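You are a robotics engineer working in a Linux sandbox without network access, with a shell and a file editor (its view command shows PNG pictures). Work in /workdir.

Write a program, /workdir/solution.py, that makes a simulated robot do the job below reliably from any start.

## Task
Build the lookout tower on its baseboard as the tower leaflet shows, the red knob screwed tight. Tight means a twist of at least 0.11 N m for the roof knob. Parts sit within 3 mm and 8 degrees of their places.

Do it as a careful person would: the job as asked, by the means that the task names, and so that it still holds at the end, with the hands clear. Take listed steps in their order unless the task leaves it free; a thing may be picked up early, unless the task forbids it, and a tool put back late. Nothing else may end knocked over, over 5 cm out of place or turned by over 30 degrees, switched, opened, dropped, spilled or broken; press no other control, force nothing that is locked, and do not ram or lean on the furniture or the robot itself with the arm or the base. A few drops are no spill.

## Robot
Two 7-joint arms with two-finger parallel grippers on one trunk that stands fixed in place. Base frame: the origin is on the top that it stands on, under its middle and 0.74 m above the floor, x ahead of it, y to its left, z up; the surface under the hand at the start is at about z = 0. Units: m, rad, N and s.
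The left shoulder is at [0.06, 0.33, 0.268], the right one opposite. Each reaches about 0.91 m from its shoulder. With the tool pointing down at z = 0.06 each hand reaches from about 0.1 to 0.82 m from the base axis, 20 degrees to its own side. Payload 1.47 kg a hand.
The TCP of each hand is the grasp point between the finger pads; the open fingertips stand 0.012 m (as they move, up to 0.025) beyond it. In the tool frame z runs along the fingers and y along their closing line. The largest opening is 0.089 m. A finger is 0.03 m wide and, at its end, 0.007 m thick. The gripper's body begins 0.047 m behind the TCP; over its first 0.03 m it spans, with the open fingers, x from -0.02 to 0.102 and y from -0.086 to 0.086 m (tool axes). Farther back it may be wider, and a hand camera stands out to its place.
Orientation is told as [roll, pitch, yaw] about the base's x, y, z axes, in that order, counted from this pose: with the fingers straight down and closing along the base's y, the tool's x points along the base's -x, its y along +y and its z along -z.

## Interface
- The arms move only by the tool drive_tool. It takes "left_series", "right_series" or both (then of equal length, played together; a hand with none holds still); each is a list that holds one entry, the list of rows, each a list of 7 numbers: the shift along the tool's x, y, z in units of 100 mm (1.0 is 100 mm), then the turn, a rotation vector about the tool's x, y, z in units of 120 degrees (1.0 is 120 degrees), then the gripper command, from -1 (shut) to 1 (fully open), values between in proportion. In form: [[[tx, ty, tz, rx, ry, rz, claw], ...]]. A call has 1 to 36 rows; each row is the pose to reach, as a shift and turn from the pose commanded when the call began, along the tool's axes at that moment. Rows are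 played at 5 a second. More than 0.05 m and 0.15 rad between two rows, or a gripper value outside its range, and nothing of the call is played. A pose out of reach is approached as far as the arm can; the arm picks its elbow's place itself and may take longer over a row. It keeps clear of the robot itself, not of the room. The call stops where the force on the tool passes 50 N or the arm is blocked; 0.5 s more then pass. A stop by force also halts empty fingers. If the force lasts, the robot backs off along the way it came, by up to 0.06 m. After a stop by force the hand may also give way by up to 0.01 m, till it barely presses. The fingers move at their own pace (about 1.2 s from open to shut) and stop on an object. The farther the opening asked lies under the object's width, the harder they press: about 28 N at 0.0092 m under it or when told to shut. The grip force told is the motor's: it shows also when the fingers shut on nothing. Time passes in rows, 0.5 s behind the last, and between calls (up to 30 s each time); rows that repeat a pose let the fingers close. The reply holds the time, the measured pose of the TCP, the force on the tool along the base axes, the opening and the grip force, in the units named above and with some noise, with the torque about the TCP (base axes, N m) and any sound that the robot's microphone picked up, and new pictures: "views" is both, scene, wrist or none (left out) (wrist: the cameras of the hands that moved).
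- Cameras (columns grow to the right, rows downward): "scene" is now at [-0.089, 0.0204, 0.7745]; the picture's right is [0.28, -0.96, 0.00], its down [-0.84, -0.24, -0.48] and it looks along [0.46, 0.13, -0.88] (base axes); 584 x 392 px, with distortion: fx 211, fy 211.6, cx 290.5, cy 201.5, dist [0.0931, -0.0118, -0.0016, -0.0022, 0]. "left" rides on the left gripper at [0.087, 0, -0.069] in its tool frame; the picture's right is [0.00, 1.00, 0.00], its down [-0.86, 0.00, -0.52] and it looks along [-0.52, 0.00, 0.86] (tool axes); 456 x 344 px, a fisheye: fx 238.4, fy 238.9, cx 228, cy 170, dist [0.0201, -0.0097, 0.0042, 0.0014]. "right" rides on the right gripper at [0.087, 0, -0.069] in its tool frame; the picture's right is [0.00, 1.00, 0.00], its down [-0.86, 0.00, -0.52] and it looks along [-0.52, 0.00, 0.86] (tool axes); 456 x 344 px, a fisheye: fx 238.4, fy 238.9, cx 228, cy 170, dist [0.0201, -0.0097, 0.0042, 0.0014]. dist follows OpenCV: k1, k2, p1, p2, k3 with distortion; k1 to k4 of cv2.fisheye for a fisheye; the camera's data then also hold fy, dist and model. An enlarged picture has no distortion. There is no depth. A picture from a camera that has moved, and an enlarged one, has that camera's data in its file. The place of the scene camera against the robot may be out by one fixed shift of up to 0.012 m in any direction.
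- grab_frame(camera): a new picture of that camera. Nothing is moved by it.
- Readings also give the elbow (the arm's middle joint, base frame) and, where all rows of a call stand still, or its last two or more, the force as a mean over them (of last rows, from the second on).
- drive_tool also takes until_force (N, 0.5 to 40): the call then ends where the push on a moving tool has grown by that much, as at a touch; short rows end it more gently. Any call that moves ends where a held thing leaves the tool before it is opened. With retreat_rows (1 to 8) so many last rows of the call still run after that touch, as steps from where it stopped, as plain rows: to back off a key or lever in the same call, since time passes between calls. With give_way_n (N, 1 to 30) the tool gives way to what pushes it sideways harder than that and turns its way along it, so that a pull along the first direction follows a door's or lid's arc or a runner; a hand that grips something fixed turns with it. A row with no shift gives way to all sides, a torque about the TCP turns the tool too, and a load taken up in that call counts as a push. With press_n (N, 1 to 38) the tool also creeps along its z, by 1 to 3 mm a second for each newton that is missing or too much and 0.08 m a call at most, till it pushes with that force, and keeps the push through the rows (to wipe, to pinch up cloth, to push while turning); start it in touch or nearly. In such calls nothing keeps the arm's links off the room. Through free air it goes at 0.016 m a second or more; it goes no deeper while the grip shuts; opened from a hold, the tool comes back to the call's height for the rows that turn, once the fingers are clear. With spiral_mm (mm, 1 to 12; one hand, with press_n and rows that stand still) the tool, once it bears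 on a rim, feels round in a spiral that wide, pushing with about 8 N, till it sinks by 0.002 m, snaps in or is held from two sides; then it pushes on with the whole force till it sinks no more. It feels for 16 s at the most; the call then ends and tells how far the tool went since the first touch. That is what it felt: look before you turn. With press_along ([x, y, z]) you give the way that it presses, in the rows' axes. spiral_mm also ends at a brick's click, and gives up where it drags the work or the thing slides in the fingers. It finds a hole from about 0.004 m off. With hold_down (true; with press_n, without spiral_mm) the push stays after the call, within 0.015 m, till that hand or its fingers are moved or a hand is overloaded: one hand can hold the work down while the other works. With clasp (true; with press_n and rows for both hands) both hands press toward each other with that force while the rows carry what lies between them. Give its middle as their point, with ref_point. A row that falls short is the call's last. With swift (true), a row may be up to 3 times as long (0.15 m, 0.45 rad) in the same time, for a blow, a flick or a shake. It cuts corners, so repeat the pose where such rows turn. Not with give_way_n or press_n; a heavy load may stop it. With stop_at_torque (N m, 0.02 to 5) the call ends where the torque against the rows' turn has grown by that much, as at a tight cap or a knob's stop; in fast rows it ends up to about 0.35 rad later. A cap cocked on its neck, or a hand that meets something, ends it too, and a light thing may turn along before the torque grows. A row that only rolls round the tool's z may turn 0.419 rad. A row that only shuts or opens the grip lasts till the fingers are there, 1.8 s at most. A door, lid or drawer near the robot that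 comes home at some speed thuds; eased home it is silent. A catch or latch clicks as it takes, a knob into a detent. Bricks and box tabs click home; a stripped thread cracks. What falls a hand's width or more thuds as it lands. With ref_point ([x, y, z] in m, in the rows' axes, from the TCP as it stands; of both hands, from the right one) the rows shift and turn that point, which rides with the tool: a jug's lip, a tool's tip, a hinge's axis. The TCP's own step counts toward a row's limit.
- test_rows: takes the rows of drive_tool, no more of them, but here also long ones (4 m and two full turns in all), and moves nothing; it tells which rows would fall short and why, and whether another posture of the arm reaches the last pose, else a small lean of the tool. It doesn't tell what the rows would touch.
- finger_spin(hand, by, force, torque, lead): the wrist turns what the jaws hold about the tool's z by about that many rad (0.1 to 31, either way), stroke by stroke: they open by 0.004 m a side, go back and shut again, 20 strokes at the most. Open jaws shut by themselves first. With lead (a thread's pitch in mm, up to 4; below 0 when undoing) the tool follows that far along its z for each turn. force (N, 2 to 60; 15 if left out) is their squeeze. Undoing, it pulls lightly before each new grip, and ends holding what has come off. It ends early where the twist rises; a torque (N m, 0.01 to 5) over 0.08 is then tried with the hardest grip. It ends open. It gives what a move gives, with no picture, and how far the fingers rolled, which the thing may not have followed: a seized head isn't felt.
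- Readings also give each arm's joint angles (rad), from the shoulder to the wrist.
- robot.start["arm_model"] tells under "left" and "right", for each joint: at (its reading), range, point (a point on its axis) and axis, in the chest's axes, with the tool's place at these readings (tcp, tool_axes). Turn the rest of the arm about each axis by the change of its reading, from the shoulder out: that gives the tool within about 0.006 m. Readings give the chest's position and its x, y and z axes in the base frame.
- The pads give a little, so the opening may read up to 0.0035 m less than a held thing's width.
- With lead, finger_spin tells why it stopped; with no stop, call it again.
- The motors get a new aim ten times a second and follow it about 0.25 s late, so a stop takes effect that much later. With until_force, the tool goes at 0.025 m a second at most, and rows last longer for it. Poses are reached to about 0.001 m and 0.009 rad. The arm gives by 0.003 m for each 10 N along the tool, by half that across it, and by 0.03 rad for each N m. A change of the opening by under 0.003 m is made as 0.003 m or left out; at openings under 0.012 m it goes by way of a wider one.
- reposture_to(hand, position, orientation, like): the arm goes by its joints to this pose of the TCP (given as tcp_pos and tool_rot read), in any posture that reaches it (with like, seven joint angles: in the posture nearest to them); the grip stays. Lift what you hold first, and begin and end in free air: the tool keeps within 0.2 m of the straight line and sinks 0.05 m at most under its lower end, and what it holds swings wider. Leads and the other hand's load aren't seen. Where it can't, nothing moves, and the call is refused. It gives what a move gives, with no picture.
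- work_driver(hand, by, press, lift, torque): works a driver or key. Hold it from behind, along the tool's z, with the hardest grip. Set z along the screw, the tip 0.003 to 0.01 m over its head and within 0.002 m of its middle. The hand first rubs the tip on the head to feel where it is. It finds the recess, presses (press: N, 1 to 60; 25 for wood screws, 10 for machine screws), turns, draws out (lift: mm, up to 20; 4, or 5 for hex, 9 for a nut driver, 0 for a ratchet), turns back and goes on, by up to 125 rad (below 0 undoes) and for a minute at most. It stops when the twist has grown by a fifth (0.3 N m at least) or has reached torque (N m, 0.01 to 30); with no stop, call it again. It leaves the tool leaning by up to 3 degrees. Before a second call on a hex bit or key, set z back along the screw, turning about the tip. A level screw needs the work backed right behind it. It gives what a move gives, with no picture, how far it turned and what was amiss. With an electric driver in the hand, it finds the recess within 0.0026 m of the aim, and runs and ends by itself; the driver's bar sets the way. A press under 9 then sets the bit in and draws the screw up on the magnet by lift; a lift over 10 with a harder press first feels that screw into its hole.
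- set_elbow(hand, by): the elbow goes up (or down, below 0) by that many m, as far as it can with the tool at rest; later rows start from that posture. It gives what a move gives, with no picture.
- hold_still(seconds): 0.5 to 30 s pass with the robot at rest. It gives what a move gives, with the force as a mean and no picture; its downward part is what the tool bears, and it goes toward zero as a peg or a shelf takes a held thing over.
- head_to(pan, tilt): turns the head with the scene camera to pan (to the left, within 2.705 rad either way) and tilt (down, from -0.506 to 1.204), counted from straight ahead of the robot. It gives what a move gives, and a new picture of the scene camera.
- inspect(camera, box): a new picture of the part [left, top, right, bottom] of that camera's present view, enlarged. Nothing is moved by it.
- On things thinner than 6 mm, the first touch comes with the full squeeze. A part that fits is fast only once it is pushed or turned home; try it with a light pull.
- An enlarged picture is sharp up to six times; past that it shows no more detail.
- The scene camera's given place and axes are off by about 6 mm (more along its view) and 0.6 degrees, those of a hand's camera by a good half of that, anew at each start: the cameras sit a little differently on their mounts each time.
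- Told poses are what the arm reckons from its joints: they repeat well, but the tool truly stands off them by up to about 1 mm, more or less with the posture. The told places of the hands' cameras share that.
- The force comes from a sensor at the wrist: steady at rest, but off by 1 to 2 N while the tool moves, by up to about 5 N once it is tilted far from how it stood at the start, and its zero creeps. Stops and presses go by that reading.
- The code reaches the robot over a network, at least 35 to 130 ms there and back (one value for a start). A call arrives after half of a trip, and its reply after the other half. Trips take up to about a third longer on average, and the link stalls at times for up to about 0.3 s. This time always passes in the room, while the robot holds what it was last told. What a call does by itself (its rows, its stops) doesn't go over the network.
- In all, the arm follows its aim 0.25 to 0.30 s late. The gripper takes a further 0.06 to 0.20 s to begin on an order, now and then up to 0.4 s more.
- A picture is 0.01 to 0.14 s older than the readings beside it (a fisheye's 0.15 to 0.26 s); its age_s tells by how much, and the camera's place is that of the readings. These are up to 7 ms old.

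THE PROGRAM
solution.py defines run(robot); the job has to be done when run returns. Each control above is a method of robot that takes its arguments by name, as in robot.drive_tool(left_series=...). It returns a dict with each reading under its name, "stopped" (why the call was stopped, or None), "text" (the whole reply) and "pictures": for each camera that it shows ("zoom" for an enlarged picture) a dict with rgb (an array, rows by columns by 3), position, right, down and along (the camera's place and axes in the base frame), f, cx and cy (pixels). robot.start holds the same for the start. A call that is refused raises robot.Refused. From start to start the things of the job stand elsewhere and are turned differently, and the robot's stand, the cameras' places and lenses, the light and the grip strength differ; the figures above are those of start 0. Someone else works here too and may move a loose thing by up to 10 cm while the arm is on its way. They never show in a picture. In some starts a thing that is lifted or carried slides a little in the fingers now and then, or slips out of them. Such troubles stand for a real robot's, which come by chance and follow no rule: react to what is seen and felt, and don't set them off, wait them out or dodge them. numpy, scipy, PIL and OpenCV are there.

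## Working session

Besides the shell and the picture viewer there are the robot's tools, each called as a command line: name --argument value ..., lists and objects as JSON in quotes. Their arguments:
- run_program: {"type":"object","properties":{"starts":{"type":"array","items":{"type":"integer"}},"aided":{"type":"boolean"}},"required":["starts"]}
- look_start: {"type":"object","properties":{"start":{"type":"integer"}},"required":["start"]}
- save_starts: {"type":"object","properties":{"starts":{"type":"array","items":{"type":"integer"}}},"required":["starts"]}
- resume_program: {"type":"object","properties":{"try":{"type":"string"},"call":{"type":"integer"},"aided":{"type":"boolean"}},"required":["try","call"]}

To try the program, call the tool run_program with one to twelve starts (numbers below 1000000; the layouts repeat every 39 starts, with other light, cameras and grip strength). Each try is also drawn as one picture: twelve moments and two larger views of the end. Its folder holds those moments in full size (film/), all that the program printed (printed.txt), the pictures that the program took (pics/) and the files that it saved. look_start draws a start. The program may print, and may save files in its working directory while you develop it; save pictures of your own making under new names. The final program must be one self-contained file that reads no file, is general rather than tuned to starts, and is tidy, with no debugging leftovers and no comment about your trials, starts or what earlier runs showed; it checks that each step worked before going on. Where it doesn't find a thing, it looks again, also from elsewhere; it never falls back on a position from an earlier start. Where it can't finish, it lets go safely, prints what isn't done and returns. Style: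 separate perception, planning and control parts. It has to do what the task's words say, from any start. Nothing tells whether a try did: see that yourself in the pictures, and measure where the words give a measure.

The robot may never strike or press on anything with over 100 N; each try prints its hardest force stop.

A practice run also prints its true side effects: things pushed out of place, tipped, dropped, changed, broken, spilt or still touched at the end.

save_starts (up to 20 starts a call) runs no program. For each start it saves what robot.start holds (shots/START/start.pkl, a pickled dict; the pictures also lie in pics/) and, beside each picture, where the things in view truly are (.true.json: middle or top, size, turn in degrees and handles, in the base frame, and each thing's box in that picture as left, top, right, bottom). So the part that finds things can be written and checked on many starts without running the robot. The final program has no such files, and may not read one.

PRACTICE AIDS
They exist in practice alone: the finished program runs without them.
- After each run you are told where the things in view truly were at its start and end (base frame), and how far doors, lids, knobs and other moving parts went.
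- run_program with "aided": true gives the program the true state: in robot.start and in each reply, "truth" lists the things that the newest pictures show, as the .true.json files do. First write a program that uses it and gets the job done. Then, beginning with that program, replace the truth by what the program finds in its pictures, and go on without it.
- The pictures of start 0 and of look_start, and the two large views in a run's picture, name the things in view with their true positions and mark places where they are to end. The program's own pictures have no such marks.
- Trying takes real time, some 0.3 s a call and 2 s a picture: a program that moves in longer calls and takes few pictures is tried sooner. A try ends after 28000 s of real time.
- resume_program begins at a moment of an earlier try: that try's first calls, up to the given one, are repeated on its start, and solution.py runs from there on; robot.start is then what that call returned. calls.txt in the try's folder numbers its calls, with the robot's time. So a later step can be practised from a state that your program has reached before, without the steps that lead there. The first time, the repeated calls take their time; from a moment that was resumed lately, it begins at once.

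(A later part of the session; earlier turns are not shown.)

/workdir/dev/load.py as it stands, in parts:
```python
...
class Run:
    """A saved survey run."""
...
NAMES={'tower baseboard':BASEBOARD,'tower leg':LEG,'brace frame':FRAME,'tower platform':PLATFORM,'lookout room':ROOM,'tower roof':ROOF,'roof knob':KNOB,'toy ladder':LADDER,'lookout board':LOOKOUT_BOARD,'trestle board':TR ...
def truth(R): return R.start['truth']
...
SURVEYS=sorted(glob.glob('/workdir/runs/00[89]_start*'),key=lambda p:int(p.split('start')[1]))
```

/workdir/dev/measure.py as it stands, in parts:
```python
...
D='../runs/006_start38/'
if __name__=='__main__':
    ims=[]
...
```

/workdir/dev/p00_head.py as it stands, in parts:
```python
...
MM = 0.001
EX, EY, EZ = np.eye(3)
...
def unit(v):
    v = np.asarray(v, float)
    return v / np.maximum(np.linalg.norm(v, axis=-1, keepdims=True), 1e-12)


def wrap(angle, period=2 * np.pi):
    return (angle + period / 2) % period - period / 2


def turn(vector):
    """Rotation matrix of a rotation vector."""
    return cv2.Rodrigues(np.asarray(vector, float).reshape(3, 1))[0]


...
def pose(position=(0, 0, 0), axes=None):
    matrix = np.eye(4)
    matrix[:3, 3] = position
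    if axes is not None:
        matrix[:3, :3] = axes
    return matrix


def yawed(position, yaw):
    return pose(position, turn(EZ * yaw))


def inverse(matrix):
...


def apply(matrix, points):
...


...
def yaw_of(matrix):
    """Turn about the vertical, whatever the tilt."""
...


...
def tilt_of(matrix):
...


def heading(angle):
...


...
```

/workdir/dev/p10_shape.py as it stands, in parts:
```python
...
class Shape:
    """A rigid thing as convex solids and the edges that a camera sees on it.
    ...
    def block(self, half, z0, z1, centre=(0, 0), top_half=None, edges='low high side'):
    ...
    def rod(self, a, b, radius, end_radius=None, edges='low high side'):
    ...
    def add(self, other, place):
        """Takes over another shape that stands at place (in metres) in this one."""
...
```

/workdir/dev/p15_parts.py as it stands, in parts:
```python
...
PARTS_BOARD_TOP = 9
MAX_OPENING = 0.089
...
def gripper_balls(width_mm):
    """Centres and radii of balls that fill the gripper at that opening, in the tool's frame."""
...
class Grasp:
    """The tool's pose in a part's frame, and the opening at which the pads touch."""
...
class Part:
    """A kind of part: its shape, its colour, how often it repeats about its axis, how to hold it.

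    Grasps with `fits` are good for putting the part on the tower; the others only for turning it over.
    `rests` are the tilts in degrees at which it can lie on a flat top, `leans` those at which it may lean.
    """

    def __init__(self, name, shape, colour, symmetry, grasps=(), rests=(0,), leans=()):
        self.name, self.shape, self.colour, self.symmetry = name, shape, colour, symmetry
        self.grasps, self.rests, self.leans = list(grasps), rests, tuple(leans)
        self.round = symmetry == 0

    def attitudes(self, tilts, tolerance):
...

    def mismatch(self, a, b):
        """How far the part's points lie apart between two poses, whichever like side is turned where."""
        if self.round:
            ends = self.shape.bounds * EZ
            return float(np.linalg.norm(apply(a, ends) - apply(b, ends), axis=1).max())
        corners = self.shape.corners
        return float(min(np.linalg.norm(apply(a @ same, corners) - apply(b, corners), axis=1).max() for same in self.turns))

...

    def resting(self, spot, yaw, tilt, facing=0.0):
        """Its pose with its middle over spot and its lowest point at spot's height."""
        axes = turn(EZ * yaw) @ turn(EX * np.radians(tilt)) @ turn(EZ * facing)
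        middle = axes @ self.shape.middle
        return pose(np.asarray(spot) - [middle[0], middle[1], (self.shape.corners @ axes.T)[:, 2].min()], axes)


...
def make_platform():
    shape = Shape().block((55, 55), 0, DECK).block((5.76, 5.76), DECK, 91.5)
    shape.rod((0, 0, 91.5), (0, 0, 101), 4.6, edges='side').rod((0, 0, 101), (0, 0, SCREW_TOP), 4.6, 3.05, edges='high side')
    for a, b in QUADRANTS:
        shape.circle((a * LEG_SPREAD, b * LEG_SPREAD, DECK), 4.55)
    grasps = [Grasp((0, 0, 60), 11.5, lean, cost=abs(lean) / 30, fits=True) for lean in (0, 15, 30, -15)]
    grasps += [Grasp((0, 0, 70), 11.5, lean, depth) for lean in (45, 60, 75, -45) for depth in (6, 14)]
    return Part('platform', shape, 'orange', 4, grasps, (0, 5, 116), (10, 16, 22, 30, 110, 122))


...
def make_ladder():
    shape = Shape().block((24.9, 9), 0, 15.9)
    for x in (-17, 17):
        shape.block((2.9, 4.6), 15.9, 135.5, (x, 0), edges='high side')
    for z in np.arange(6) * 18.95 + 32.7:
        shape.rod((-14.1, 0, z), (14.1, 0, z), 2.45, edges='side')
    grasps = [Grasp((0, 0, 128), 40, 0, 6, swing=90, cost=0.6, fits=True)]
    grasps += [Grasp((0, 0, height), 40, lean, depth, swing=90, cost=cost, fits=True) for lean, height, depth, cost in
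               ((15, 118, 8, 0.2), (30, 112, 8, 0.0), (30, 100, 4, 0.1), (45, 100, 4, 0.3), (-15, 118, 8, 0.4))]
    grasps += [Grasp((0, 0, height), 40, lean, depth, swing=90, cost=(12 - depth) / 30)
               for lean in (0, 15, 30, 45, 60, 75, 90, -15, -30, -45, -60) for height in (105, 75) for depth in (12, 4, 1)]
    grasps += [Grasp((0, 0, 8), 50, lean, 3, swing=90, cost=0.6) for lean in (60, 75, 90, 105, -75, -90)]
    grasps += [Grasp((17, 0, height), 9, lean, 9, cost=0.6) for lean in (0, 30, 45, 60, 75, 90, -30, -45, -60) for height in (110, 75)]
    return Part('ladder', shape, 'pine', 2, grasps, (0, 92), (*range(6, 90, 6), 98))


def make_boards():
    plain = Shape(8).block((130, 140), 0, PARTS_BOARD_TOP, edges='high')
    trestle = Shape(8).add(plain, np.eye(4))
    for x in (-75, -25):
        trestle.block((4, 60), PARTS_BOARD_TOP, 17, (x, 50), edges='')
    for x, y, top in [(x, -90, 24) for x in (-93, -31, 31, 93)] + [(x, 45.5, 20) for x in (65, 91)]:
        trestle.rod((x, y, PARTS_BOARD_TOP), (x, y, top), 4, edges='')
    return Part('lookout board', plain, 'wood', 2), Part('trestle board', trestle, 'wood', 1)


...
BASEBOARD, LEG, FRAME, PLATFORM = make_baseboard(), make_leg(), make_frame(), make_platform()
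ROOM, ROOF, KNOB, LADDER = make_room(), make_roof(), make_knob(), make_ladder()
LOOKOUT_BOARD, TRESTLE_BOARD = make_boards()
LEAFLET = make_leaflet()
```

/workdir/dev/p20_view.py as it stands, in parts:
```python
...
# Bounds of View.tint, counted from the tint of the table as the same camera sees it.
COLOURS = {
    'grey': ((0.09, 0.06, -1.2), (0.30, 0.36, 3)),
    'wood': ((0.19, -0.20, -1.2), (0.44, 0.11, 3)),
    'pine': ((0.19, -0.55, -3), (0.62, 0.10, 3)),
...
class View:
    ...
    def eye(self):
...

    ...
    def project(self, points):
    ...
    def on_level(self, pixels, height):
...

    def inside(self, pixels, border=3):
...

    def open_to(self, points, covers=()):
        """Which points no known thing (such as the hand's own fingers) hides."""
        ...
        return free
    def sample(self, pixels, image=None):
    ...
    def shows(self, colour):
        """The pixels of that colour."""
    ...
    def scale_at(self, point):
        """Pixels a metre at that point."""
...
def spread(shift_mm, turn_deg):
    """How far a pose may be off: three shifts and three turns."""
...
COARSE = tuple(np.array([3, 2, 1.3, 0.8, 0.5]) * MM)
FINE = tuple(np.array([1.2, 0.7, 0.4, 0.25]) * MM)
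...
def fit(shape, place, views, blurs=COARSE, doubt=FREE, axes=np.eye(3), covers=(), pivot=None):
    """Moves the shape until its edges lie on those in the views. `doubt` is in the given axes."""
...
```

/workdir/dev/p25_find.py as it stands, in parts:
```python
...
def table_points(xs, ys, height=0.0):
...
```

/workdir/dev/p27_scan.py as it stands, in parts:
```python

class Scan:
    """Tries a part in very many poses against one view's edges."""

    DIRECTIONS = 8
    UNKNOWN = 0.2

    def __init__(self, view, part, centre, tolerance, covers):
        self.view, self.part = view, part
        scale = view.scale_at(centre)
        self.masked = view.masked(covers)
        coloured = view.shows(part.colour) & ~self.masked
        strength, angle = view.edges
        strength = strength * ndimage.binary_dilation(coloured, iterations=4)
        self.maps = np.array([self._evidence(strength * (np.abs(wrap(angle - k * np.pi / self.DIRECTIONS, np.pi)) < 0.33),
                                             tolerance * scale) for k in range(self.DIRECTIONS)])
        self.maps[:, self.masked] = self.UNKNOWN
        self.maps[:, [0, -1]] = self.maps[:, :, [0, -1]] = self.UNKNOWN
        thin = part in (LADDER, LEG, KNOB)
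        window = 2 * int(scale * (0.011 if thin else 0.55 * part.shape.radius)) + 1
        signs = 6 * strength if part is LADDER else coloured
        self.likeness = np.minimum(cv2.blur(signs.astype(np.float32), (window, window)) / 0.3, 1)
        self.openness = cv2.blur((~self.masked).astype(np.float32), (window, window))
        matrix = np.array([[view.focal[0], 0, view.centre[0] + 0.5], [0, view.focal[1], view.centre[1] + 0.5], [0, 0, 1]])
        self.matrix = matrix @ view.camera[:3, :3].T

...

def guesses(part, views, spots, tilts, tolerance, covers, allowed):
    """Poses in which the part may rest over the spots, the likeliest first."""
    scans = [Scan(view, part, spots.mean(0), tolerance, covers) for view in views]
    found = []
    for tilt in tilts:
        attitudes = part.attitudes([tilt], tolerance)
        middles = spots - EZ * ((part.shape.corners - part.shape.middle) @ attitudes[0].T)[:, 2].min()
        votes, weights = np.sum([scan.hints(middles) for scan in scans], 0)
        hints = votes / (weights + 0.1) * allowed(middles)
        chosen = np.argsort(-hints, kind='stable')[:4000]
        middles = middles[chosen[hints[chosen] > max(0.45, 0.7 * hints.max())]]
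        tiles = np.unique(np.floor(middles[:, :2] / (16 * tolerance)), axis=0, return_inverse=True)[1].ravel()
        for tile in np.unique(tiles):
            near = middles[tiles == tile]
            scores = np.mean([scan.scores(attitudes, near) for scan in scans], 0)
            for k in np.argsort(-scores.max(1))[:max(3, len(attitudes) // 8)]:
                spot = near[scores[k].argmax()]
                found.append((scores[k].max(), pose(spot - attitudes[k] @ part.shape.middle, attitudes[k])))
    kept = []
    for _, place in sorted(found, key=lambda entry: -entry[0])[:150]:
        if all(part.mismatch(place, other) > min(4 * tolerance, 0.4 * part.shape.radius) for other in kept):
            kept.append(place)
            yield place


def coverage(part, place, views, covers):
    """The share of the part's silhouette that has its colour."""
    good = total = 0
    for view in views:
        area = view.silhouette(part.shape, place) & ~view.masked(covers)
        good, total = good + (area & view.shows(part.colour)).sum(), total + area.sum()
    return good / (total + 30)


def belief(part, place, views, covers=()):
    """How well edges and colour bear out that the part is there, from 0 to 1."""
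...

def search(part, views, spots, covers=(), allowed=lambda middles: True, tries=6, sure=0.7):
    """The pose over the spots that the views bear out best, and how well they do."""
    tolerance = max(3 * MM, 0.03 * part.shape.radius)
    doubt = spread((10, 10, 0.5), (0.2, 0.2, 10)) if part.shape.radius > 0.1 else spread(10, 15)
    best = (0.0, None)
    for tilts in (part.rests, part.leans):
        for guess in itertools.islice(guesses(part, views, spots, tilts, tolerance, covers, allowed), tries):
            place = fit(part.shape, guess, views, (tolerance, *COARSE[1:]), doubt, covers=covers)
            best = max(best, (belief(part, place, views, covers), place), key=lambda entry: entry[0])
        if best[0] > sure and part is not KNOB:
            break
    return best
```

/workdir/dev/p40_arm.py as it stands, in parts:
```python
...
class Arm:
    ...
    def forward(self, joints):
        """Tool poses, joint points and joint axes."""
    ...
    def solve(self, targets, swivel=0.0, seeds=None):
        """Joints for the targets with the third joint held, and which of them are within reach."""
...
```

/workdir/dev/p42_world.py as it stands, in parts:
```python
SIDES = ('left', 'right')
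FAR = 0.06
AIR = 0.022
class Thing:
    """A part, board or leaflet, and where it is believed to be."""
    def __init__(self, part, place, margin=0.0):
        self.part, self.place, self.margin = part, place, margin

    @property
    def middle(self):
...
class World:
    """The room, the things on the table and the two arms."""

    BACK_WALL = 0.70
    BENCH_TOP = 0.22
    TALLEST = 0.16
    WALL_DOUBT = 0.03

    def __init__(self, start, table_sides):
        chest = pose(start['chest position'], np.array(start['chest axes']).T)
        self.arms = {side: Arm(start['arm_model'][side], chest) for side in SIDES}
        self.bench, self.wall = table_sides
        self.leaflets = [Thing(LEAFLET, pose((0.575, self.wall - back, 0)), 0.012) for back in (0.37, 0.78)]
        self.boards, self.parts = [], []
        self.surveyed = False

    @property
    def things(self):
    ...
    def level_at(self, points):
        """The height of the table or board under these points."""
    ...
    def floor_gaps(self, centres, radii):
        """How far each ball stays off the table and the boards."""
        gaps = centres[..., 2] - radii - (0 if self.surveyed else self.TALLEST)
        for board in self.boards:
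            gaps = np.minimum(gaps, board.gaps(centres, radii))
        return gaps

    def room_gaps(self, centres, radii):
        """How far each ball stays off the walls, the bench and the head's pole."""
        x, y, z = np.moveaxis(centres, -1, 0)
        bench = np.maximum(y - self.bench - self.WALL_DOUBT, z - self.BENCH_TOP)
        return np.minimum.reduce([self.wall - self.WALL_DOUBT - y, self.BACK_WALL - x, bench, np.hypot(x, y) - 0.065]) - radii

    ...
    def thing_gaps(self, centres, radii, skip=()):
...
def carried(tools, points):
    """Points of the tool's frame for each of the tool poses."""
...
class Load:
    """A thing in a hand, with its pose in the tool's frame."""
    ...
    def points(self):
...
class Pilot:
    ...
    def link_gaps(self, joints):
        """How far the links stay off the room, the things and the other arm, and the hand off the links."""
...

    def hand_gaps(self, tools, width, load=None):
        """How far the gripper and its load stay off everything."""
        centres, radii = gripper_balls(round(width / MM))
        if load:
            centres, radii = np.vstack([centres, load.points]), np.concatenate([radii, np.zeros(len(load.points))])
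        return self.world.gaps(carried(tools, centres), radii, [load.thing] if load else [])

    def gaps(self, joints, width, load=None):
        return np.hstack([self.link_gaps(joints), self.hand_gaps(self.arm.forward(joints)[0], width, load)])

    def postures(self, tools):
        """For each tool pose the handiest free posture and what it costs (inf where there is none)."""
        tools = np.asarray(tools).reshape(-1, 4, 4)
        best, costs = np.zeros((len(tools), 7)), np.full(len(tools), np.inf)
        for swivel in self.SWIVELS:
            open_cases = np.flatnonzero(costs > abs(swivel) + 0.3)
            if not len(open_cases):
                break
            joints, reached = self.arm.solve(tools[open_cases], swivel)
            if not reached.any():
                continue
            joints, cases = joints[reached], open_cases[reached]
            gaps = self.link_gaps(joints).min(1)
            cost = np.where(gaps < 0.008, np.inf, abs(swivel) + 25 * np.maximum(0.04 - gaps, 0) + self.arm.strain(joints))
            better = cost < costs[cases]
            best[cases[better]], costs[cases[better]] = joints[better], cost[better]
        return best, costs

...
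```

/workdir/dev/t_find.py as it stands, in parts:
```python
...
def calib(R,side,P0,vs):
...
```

View /tmp/m.png

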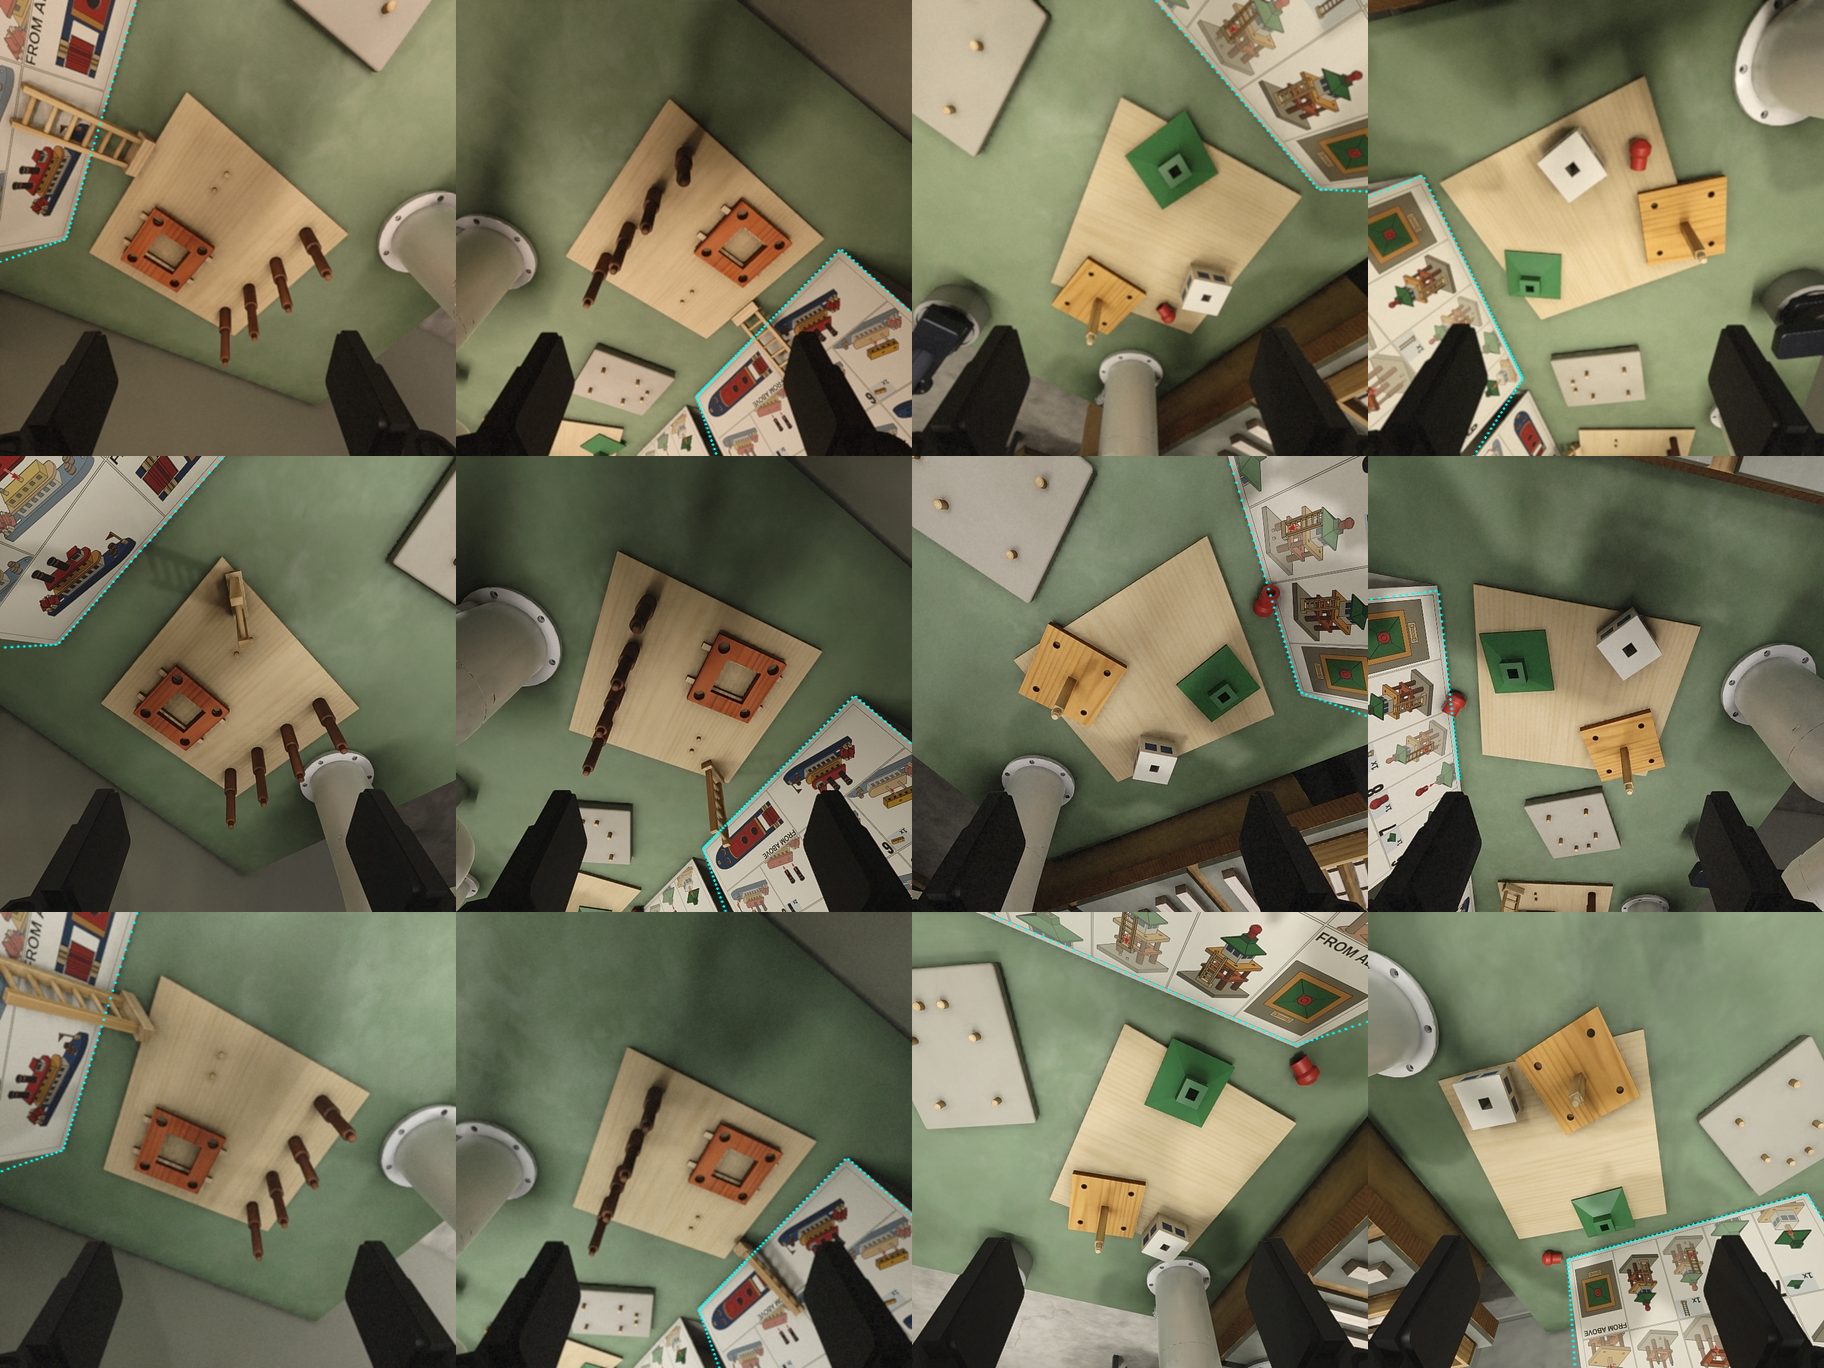

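```bash
cd /workdir && python3 - <<'EOF'
p='/workdir/dev/p27_scan.py'
s=open(p).read()
s=s.replace('''    def __init__(self, view, part, centre, tolerance, covers):
        self.view, self.part = view, part
        scale = view.scale_at(centre)
''','''    def __init__(self, view, part, tolerance, covers):
        self.view, self.part = view, part
        scale = view.scale_at(view.on_level([view.centre], 0.03)[0])
''')
a=s.index("def guesses("); b=s.index("def coverage(")
s=s[:a]+'''def guesses(part, scans, spots, stances, tolerance, allowed):
    """Poses in which the part may rest over the spots, the likeliest first."""
    found = []
    for stance in stances:
        attitudes = part.attitudes(stance, tolerance)
        middles = spots - EZ * ((part.shape.corners - part.shape.middle) @ attitudes[0].T)[:, 2].min()
        votes, weights = np.swapaxes([scan.hints(middles) for scan in scans], 0, 1)
        hints = votes.sum(0) / (weights.sum(0) + min(0.4, 0.1 * len(scans)))
        chosen = np.flatnonzero(hints > 0.45)
        chosen = chosen[allowed(middles[chosen])]
        chosen = chosen[np.argsort(-hints[chosen], kind='stable')[:4000]]
        tiles = np.unique(np.floor(middles[chosen, :2] / (16 * tolerance)), axis=0, return_inverse=True)[1].ravel()
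        for tile in np.unique(tiles):
            cases = chosen[tiles == tile]
            seeing = [scan for scan, weight in zip(scans, weights) if weight[cases].max() > 0.2] or scans
            scores = np.sum([scan.scores(attitudes, middles[cases]) for scan in seeing], 0) / (len(seeing) + 1)
            for k in np.argsort(-scores.max(1))[:max(3, len(attitudes) // 8)]:
                spot = middles[cases[scores[k].argmax()]]
                found.append((scores[k].max(), pose(spot - attitudes[k] @ part.shape.middle, attitudes[k])))
    kept = []
    for _, place in sorted(found, key=lambda entry: -entry[0])[:150]:
        if all(part.mismatch(place, other) > min(4 * tolerance, 0.4 * part.shape.radius) for other in kept):
            kept.append(place)
            yield place


'''+s[b:]
a=s.index("def search(")
s=s[:a]+'''def facing(views, shape, place):
    """The views that hold some of the shape."""
    return [view for view in views if view.inside(view.project(apply(place, shape.skin))).mean() > 0.1]


def search(part, views, spots, covers=(), allowed=lambda middles: np.ones(len(middles), bool)):
    """How well the views bear out the best pose over the spots, and that pose."""
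    tolerance = max(3 * MM, 0.03 * part.shape.radius)
    doubt = spread((10, 10, 0.5), (0.2, 0.2, 10)) if part.shape.radius > 0.1 else spread(10, 15)
    scans = [Scan(view, part, tolerance, covers) for view in views]
    best = (0.0, None)
    for stances in part.stances:
        for guess in itertools.islice(guesses(part, scans, spots, stances, tolerance, allowed), 8):
            near = facing(views, part.shape, guess)
            place = fit(part.shape, guess, near, (tolerance, *COARSE[1:]), doubt, covers=covers)
            best = max(best, (belief(part, place, near, covers), place), key=lambda entry: entry[0])
        if best[0] > SURE:
            break
    return best


def share_showing(views, points, test):
    """For each row of points, the share of their sightings at which the test of a view's tints holds."""
    hits = total = 0.0
    for view in views:
        pixels = view.project(points)
        seen = view.inside(pixels) & view.open_to(points.reshape(-1, 3)).reshape(points.shape[:-1])
        hits = hits + (seen * view.sample(pixels, test(view).astype(np.float32))).sum(-1)
        total = total + seen.sum(-1)
    return (hits + 0.5) / (total + 1)


def best_border(offsets, shares, inner, outer):
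    """The offset at which the shares drop most clearly between the inner and the outer stretches."""
    def mean(offset, stretches):
        return np.mean([np.interp(offset + np.linspace(*stretch, 8), offsets, shares) for stretch in stretches])
    return max(np.arange(-0.06, 0.06, 0.001), key=lambda offset: mean(offset, inner) - mean(offset, outer) - 0.3 * abs(offset))


def centre_leaflet(views, place):
    """Slides a leaflet along its foot until its white margin ends where the views show it."""
    offsets = np.arange(-0.31, 0.31, 0.002)
    foot = np.stack([apply(place, np.outer(offsets, EY) + [-0.0965 + 0.36 * z, 0, z]) for z in (0.003, 0.006)], 1)
    shares = share_showing(views, foot, lambda view: view.shows('grey'))
    slide = best_border(offsets, shares, [(-0.21, -0.18), (0.18, 0.21)], [(-0.24, -0.21), (0.21, 0.24)])
    return place @ pose(EY * slide)


def find_wall(views, about):
    """The y at which the green table ends on the left."""
    offsets = np.arange(-0.09, 0.09, 0.002)
    strip = table_points(np.arange(0.0, 0.5, 0.01), about + offsets).swapaxes(0, 1)
    return about + best_border(offsets, share_showing(views, strip, lambda view: view.shows('table')), [(-0.02, 0)], [(0, 0.02)])
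'''
s=s.replace("\nclass Scan:","\nSURE, FAIR = 0.7, 0.52\n\n\nclass Scan:",1)
open(p,'w').write(s)

p='/workdir/dev/p20_view.py'
s=open(p).read()
s=s.replace("COLOURS = {\n","COLOURS = {\n    'table': ((-0.12, -0.20, -4), (0.08, 0.25, 3)),\n")
open(p,'w').write(s)

p='/workdir/dev/p15_parts.py'
s=open(p).read()
a=s.index("    `rests` are the tilts"); b=s.index("    def mismatch(")
s=s[:a]+'''    `rests` are the tilts in degrees at which it can lie on a flat top. `stances` are groups of
    (tilt, twist) in which it is looked for, the likelier groups first.
    """

    def __init__(self, name, shape, colour, symmetry, grasps=(), rests=(0,), leans=(), twists=()):
        self.name, self.shape, self.colour, self.symmetry = name, shape, colour, symmetry
        self.grasps, self.rests = sorted(grasps, key=lambda grasp: grasp.cost), rests
        self.round = symmetry == 0
        self.stances = [[(tilt, 0) for tilt in rests], [(tilt, 0) for tilt in leans], list(twists)]
        if shape.radius < 0.03:
            self.stances = [sum(self.stances, [])]

    def attitudes(self, stance, tolerance):
        """Rotations all round in one stance, so close that the nearest puts no point farther off than tolerance."""
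        tilted = turn(EX * np.radians(stance[0])) @ turn(EZ * np.radians(stance[1]))
        reach = np.linalg.norm(((self.shape.corners - self.shape.middle) @ tilted.T)[:, :2], axis=1).max()
        period = 2 * np.pi if stance[0] % 180 else 2 * np.pi / (self.symmetry or 1e9)
        return np.array([turn(EZ * yaw) @ tilted for yaw in np.arange(0, period, min(2 * tolerance / reach, 0.26))])

'''+s[b:]
s=s.replace("(0, 92), (*range(6, 90, 6), 98))","(0, 92), (*range(6, 90, 6), 98),\n                itertools.product((8, 16, 24, 34, 46, 60, 75, 92), range(30, 180, 30)))")
s=s.replace("(0, 5, 116), (10, 16, 22, 30, 110, 122))","(0, 116), (5, 10, 16, 22, 30, 110, 122))")
s=s.replace('''    def resting(self, spot, yaw, tilt, facing=0.0):
        """Its pose with its middle over spot and its lowest point at spot's height."""
        axes = turn(EZ * yaw) @ turn(EX * np.radians(tilt)) @ turn(EZ * facing)
''','''    def resting(self, spot, yaw, tilt):
        """Its pose with its middle over spot and its lowest point at spot's height."""
        axes = turn(EZ * yaw) @ turn(EX * np.radians(tilt))
''')
s=s.replace('''    grasps += [Grasp((0, 0, height), 40, lean, depth, swing=90, cost=(12 - depth) / 30)
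               for lean in (0, 15, 30, 45, 60, 75, 90, -15, -30, -45, -60) for height in (105, 75) for depth in (12, 4, 1)]
''','''    grasps += [Grasp((0, 0, height), 40, lean, depth, aside, 90, (12 - depth) / 20 + abs(aside) / 40 + (height < 90) / 5)
               for lean in range(-90, 91, 15) for height in (105, 70)
               for depth, aside in ((12, 0), (6, 0), (4, 0), (3, 10), (3, -10))]
''')
s=s.replace('''    trestle = Shape(8).add(plain, np.eye(4))
    for x in (-75, -25):
        trestle.block((4, 60), PARTS_BOARD_TOP, 17, (x, 50), edges='')
    for x, y, top in [(x, -90, 24) for x in (-93, -31, 31, 93)] + [(x, 45.5, 20) for x in (65, 91)]:
        trestle.rod((x, y, PARTS_BOARD_TOP), (x, y, top), 4, edges='')
''','''    trestle = Shape(8).add(plain, np.eye(4))
    for x in (-75, -25):
        trestle.block((4, 60), PARTS_BOARD_TOP, 17, (x, 50), edges='')
    for x, y, top in [(x, -90, 24) for x in (-93, -31, 31, 93)] + [(x, 45.5, 20) for x in (65, 91)]:
        trestle.rod((x, y, PARTS_BOARD_TOP), (x, y, top), 4, edges='')
''')
open(p,'w').write(s)

p='/workdir/dev/p42_world.py'
s=open(p).read()
s=s.replace("""        self.part, self.place, self.margin = part, place, margin
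""","""        self.part, self.place, self.margin = part, place, margin
        self.views = []
""")
s=s.replace("    WALL_DOUBT = 0.03\n","")
s=s.replace("        self.surveyed = False\n","        self.wall_doubt = 0.03\n")
s=s.replace("gaps = centres[..., 2] - radii - (0 if self.surveyed else self.TALLEST)","gaps = np.minimum(centres[..., 2] - radii, FAR)")
s=s.replace("y - self.bench - self.WALL_DOUBT","y - self.bench - 0.03").replace("self.wall - self.WALL_DOUBT - y","self.wall - self.wall_doubt - y")
a=s.index("    def hand_gaps("); b=s.index("    def postures(")
s=s[:a]+'''    def hand_gaps(self, tools, width, load=None):
        """How far the gripper and its load stay off everything, and above whatever may stand on the table."""
        centres, radii = gripper_balls(round(width / MM))
        if load:
            centres, radii = np.vstack([centres, load.points]), np.concatenate([radii, np.zeros(len(load.points))])
        centres = carried(tools, centres)
        headroom = (centres[..., 2] - radii).min(1) - self.world.TALLEST
        return np.column_stack([self.world.gaps(centres, radii, [load.thing] if load else []), headroom])

    def gaps(self, joints, width, load=None):
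        return np.hstack([self.link_gaps(joints), self.hand_gaps(self.arm.forward(joints)[0], width, load)])

'''+s[b:]
open(p,'w').write(s)
EOF
cat > dev/p45_grasp.py <<'EOF'

class Hold:
    """How one hand meets a part at one place: it comes straight down from `high`, and leaves the same way."""

    def __init__(self, grasp, place, opening, high, cost):
        self.grasp, self.place, self.opening, self.high, self.cost = grasp, place, opening, high, cost

    @property
    def tool(self):
        return self.place @ self.grasp.tool


class Site:
    """A part at one place, and the holds that one arm has on it there."""

    RISES = np.concatenate([np.arange(0, 40, 8), np.arange(40, 150, 15), np.arange(160, 321, 20)]) * MM

    def __init__(self, pilot, thing, place, skip=()):
        self.pilot, self.world, self.thing = pilot, pilot.world, thing
        self.skip = [thing, *skip]
        self.standing = Thing(thing.part, place)
        if thing.part.round and 0.1 < tilt_of(place) < 3.0:
            across = unit(np.cross(EZ, place[:3, 2]))
            place = pose(place[:3, 3], np.column_stack([across, np.cross(place[:3, 2], across), place[:3, 2]]))
        self.places = place @ thing.part.turns
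        self.known = {}

    def _risen(self, tools):
        risen = np.repeat(tools[:, None], len(self.RISES), 1)
        risen[..., 2, 3] += self.RISES
        return risen

    def _room(self, tools, width, with_part):
        """The gripper's gap over the floor and its gap from all else; the floor is known best."""
        centres, radii = gripper_balls(round(width / MM))
        centres = carried(tools, centres)
        gaps = self.world.gaps(centres, radii, self.skip)
        around = gaps[:, 1:].min(1)
        if with_part:
            around = np.minimum(around, self.standing.gaps(centres, radii).min(1) + 1.0 * MM)
        return gaps[:, 0], around

    def _opening(self, risen, grasp):
        """The opening with which the fingers pass the part and its neighbours best, and the room then left."""
        options = []
        for extra in (0.028, 0.018, 0.011, 0.007):
            opening = min(grasp.width + extra, MAX_OPENING)
            floor, around = self._room(risen[:15], opening, True)
            options.append((min(around.min(), 9 * MM) if floor.min() > 0.8 * MM else -1.0, opening))
            if options[-1][0] >= 9 * MM:
                break
        return max(options)

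    def _top(self, risen, joints, grasp):
        """The posture straight above from which the hand can travel, and what it costs if that lies low."""
        load = Load(self.thing, grasp, inverse(grasp.tool))
        postures, reached = self.pilot.arm.solve(risen, seeds=joints)
        links = np.where(reached, self.pilot.link_gaps(postures).min(1), -1)
        gaps = self.pilot.hand_gaps(risen, grasp.width, load, self.skip)
        room, headroom = gaps[:, :-1].min(1), gaps[:, -1]
        passable = np.cumprod((links > 0.006) & (room > min(room[0], 0) - 1.5 * MM)) > 0
        free = np.flatnonzero(passable & (room > 0.6 * AIR) & (self.RISES > 0.045))
        if not len(free):
            return None, np.inf
        lack = np.maximum(AIR + 0.005 - np.minimum(headroom, room)[free], 0)
        return postures[free[np.argmin(lack)]], 6 * lack.min()

    def hold(self, grasp):
        """The best hold with this grasp, or None."""
        if grasp not in self.known:
            self.known[grasp] = self._best_hold(grasp)
        return self.known[grasp]

    def _best_hold(self, grasp):
        tools = self.places @ grasp.tool
        cases = np.flatnonzero(tools[:, 2, 2] < 0.1)
        centres, radii = gripper_balls(round(grasp.width / MM))
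        cases = cases[(tools[cases, 2, :3] @ centres.T + tools[cases, 2, 3:] - radii).min(1) > 0.8 * MM]
        if not len(cases):
            return None
        floor, around = self._room(tools[cases], grasp.width, False)
        usable = (floor > 0.8 * MM) & (around > 2 * MM)
        cases, floor = cases[usable], floor[usable]
        joints, costs = self.pilot.postures(tools[cases])
        costs = costs + 0.5 * (1 + tools[cases, 2, 2]) + 150 * np.maximum(2.5 * MM - floor, 0)
        best = None
        for k in np.argsort(costs):
            if costs[k] >= (best.cost if best else np.inf):
                break
            risen = self._risen(tools[cases[k:k + 1]])[0]
            room, opening = self._opening(risen, grasp)
            if room < 2.2 * MM:
                continue
            high, lowness = self._top(risen, joints[k], grasp)
            cost = costs[k] + lowness + 0.02 * (9 - room / MM) ** 2
            if cost < (best.cost if best else np.inf):
                best = Hold(grasp, self.places[cases[k]], opening, high, cost)
        return best


class Transfer:
    """One hand takes a part up and puts it down, on its seat or for a new grasp."""

    def __init__(self, side, thing, pick, put, final):
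        self.side, self.thing, self.pick, self.put, self.final = side, thing, pick, put, final
        self.cost = pick.cost + put.cost + pick.grasp.cost


class Planner:
    """Chooses the next transfer that brings a part nearer to its seat."""

    GOOD_ENOUGH = 1.6

    def __init__(self, world, pilots):
        self.world, self.pilots = world, pilots

    def _sites(self, thing, place, skip=()):
        return {side: Site(pilot, thing, place, skip) for side, pilot in self.pilots.items()}

    def _transfer(self, thing, sources, targets, final, limit=np.inf):
        """The cheapest transfer between two places that costs less than limit, or None."""
        best = None
        for side in SIDES:
            crossing = 1.5 * max(0.0, abs(thing.middle[1] - self.world.arms[side].shoulder[1]) - 0.3)
            for grasp in thing.part.grasps:
                if grasp.cost + crossing >= limit:
                    break
                pick = (grasp.fits or not final) and sources[side].hold(grasp)
                put = pick and grasp.cost + crossing + pick.cost < limit and targets[side].hold(grasp)
                if put:
                    transfer = Transfer(side, thing, pick, put, final)
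                    transfer.cost += crossing
                    if transfer.cost < limit:
                        best, limit = transfer, transfer.cost
        return best

    def free_spots(self, thing, count):
        """Level places with much room around them, apart from each other."""
        world = self.world
        spots = table_points(np.arange(0.14, 0.43, 0.02), np.arange(world.bench + 0.15, world.wall - 0.15, 0.02)).reshape(-1, 3)
        spots[:, 2] = world.level_at(spots)
        ring = [heading(angle) * 0.04 for angle in np.arange(8) * np.pi / 4]
        spots = spots[np.all(world.level_at(spots[:, None] + ring) == spots[:, 2:], 1)]
        spots = spots[world.floor_gaps(spots[:, None] + ring + EZ * 4 * MM, 0.0).min(1) > 2 * MM]
        room = [np.linalg.norm(spots[:, None, :2] - apply(other.place, other.part.shape.skin)[:, :2], axis=2).min(1)
                for other in world.parts + world.leaflets if other is not thing]
        room += [np.linalg.norm(spots[:, :2] - centre[:2], axis=1) - radius
                 for centre, radius in [(np.zeros(3), 0.06)] + [(arm.shoulder, 0.12) for arm in world.arms.values()]]
        room = np.min(room, 0)
        chosen = []
        for k in np.argsort(0.12 * np.linalg.norm(spots - thing.middle, axis=1) - np.minimum(room, 0.12)):
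            if room[k] > 0.035 and all(np.linalg.norm(spots[k] - spot) > 0.075 for spot in chosen):
                chosen.append(spots[k])
        return chosen[:count]

    def _rests(self, thing, tilt):
        part = thing.part
        period = 2 * np.pi if tilt else 2 * np.pi / (part.symmetry or 1e9)
        return [part.resting(spot, yaw, tilt) for spot in self.free_spots(thing, 7) for yaw in np.arange(0, period, np.pi / 6)]

    def _put_down(self, thing, tilt, seats=None, limit=np.inf):
        """The cheapest transfer to a rest at that tilt, from which (if they are given) one of the seats is reached."""
        sources, best = self._sites(thing, thing.place), None
        if not any(site.hold(grasp) for site in sources.values() for grasp in thing.part.grasps):
            return None
        for rest in self._rests(thing, tilt):
            sites = self._sites(thing, rest)
            transfer = self._transfer(thing, sources, sites, False, limit)
            onward = transfer and seats and self._transfer(Thing(thing.part, rest), sites, seats, True)
            if transfer and (onward or not seats):
                transfer.cost += onward.cost if onward else 0.0
                if transfer.cost < limit:
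                    best, limit = transfer, transfer.cost
                if limit < 2 * self.GOOD_ENOUGH:
                    break
        return best

    def plan(self, candidates, seat, loose):
        """The next transfer for one of the candidates, or for a loose part that stands in their way."""
        direct = [self._transfer(thing, self._sites(thing, thing.place), self._sites(thing, seat), True) for thing in candidates]
        best = min(filter(None, direct), key=lambda transfer: transfer.cost, default=None)
        if best:
            return best
        for thing in candidates:
            best = self._put_down(thing, 0, self._sites(thing, seat))
            if best:
                return best
        for thing in candidates:
            for other in sorted(loose, key=lambda other: np.linalg.norm(other.middle - thing.middle)):
                if other is not thing and self._in_the_way(other, thing, seat):
                    best = self._put_down(other, 0) or self._put_down(other, other.part.rests[:2][-1])
                    if best:
                        return best
        for thing, tilt in itertools.product(candidates, candidates[0].part.rests[1:] + (0,)):
            best = self._put_down(thing, tilt)
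            if best:
                return best
        return None

    def _in_the_way(self, other, thing, seat):
        """Whether the thing or its seat has no hold, but would have one without the other part."""
        for place, grasps in ((thing.place, thing.part.grasps), (seat, [grasp for grasp in thing.part.grasps if grasp.fits])):
            if np.linalg.norm(other.middle - place[:3, 3]) < 0.2:
                now, without = (any(site.hold(grasp) for site in self._sites(thing, place, skip).values() for grasp in grasps)
                                for skip in ((), [other]))
                if without and not now:
                    return True
        return False
EOF
python3 - <<'EOF'
p='/workdir/dev/p42_world.py'
s=open(p).read()
s=s.replace("def hand_gaps(self, tools, width, load=None):","def hand_gaps(self, tools, width, load=None, skip=()):")
s=s.replace("self.world.gaps(centres, radii, [load.thing] if load else [])","self.world.gaps(centres, radii, [load.thing, *skip] if load else skip)")
open(p,'w').write(s)
EOF
cat > dev/p50_stock.py <<'EOF'

EOF
rm dev/p50_stock.py
cat > dev/p43_stock.py <<'EOF'

KIT = (FRAME, PLATFORM, ROOF, ROOM, LEG, LEG, LEG, LEG, KNOB, LADDER)
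FLAT = spread((10, 10, 0.05), (0.03, 0.03, 10))


class Stocktaker:
    """Turns views into things in the world."""

    def __init__(self, world):
        self.world = world

    def spots(self, centre=None, reach=2.0, step=0.004):
        """Points on the table and the boards, all over or near one place."""
        world = self.world
        spots = table_points(np.arange(0.0, 0.66, step), np.arange(world.bench, world.wall, step)).reshape(-1, 3)
        if centre is not None:
            spots = spots[np.linalg.norm(spots[:, :2] - centre[:2], axis=1) < reach]
        spots[:, 2] = world.level_at(spots)
        return spots

    def find_furniture(self, views):
        """The wall, the leaflets and the two boards."""
        world = self.world
        world.wall, world.wall_doubt = find_wall(views, world.wall), 0.008
        for leaflet in world.leaflets:
            spots = self.spots(leaflet.place[:3, 3], 0.14, 0.01)
            sureness, place = search(LEAFLET, views, spots[np.abs(spots[:, 0] - 0.59) < 0.04])
            if sureness > FAIR and abs(yaw_of(place)) < 0.3:
                leaflet.place, leaflet.margin = centre_leaflet(views, place), 0.002
        for part, back in ((TRESTLE_BOARD, 0.28), (LOOKOUT_BOARD, 0.92)):
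            sureness, place = search(part, views, self.spots(np.array([0.3, world.wall - back]), 0.17, 0.007) * [1, 1, 0])
            if sureness > FAIR:
                world.boards.append(Thing(part, yawed([*place[:2, 3], 0], wrap(yaw_of(place) + np.pi / 2, np.pi) - np.pi / 2)))

    def find(self, part, views, spots, skip=()):
        """How sure the best find of that part is, and its pose, away from the things already known."""
        world = self.world
        covers = [thing.cover for thing in world.parts if thing not in skip]
        return search(part, views, spots, covers, lambda middles: world.thing_gaps(middles, 0.0, skip) > -0.008)

    def find_missing(self, views, spots=None):
        """Looks for the parts of the kit that are not known yet, and tells which are still missing."""
        spots = self.spots() if spots is None else spots
        missing = list(KIT)
        for thing in self.world.parts:
            if thing.part in missing:
                missing.remove(thing.part)
        for part in list(missing):
            sureness, place = self.find(part, views, spots)
            if sureness > FAIR:
                thing = Thing(part, place)
                self.world.parts.append(thing)
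                self.refine(thing, facing(views, part.shape, place))
                missing.remove(part)
        return missing

    def refine(self, thing, views):
        """Fits a loose part to these views and keeps them; one that stands on a level top is set right on it."""
        shape, covers = thing.part.shape, self.world.covers(thing.middle, [thing])
        thing.views = views
        place = fit(shape, thing.place, views, COARSE[1:] + FINE[2:], spread(3, 3), covers=covers)
        level = self.world.level_at(place[:3, 3])
        if tilt_of(place) < np.radians(0.6 + 0.04 / shape.radius) and abs(place[2, 3] - level) < 4 * MM:
            place = fit(shape, yawed([*place[:2, 3], level], yaw_of(place)), views, FINE, FLAT, covers=covers)
        thing.place = place

    def follow(self, thing, view):
        """Where one new view shows a thing that may have slid a little, or None if it is not there."""
        covers = self.world.covers(thing.middle, [thing])
        place = fit(thing.part.shape, thing.place, [view], COARSE, FLAT, covers=covers)
        return place if belief(thing.part, place, [view], covers) > FAIR else None
EOF
cat > dev/t_plan.py <<'EOF'
src=open('/workdir/dev/t_find.py').read(); exec(src[:src.index('ims=[]')])
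cache=pickle.load(open('/workdir/dev/calib.pkl','rb'))
import os
def build(path):
    s=int(path.split('start')[1]); R=Run(path); w=R.world
    for side in SIDES: P,R.dev[side].mount,R.dev[side].table_tint=cache[s,side]
    w.parts.append(Thing(BASEBOARD,yawed([*P[:2,3],0],yaw_of(P)))); K=Stocktaker(w); vs=R.views[5:9]+R.views[14:18]+[R.views[0],R.views[9]]
    t0=time.time(); K.find_furniture(vs); t1=time.time(); miss=K.find_missing(vs); t2=time.time()
    out=[]
    for th in w.parts[1:]+w.leaflets:
        ts=[t for t in truth(R)+things(s) if NAMES.get(t['name'],LEAFLET if 'leaflet' in t['name'] else None) is th.part]
        t=min(ts,key=lambda t:np.linalg.norm(th.middle-t['centre'])); e=np.linalg.norm(th.middle-t['centre'])*1000; dt=np.degrees(tilt_of(th.place))-t['tilt']
        if 400>e>2.5 or abs(dt)>2.5: out.append(f'{th.part.name} e{np.round((th.middle-t["centre"])*1000,1)} tilt {t["tilt"]}{dt:+.1f}')
    print(s,f'wall {w.wall:.3f} {t1-t0:.0f}s {t2-t1:.0f}s missing',[p.name for p in miss],out,flush=True)
    pickle.dump(dict(wall=w.wall,leaflets=[(t.place,t.margin) for t in w.leaflets],boards=[(t.part.name,t.place) for t in w.boards],parts=[(t.part.name,t.place) for t in w.parts]),open(path+'/world.pkl','wb'))
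if __name__=='__main__':
    for path in SURVEYS:
        if len(sys.argv)>1 and path.split('start')[1] not in sys.argv[1:]: continue
        build(path)
EOF
python3 dev/t_plan.py
```

```text
0 wall 0.745 6s 29s missing [] ['leg e[ 3.   1.6 -0.8] tilt 0+0.0', 'leg e[ 2.5  1.4 -0.8] tilt 0+0.0', 'leaflet e[2.1 1.3 0.5] tilt 0+0.3']
1 wall 0.645 6s 19s missing [] []
9 wall 0.547 6s 18s missing [] ['knob e[ 0.8  1.2 -1.5] tilt 79+2.5', 'leaflet e[1.8 2.1 0.3] tilt 0+0.2']
10 wall 0.745 6s 19s missing [] []
11 wall 0.544 6s 18s missing [] ['leaflet e[ 1.  -2.7  0.6] tilt 0+0.3']
12 wall 0.647 6s 21s missing [] ['leaflet e[0.8 2.4 0.3] tilt 0+0.2']
13 wall 0.697 6s 49s missing [] ['brace frame e[ 0.1  1.3 -2.2] tilt 0+0.6']
14 wall 0.647 6s 21s missing [] ['leaflet e[1.5 2.4 0.2] tilt 0+0.2']
16 wall 0.544 7s 29s missing [] []
17 wall 0.545 6s 20s missing [] []
21 wall 0.747 6s 51s missing [] ['leaflet e[ 3.5 -0.9 -0.5] tilt 0+0.0']
29 wall 0.745 6s 19s missing [] ['leaflet e[2.2 2.9 0. ] tilt 0+0.2', 'leaflet e[ 2.4 -0.3  0.7] tilt 0+0.3']Traceback (most recent call last):
  File "/workdir/dev/t_plan.py", line 19, in <module>
    build(path)
    ~~~~~^^^^^^
  File "/workdir/dev/t_plan.py", line 12, in build
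    t=min(ts,key=lambda t:np.linalg.norm(th.middle-t['centre'])); e=np.linalg.norm(th.middle-t['centre'])*1000; dt=np.degrees(tilt_of(th.place))-t['tilt']
ValueError: min() iterable argument is empty
```

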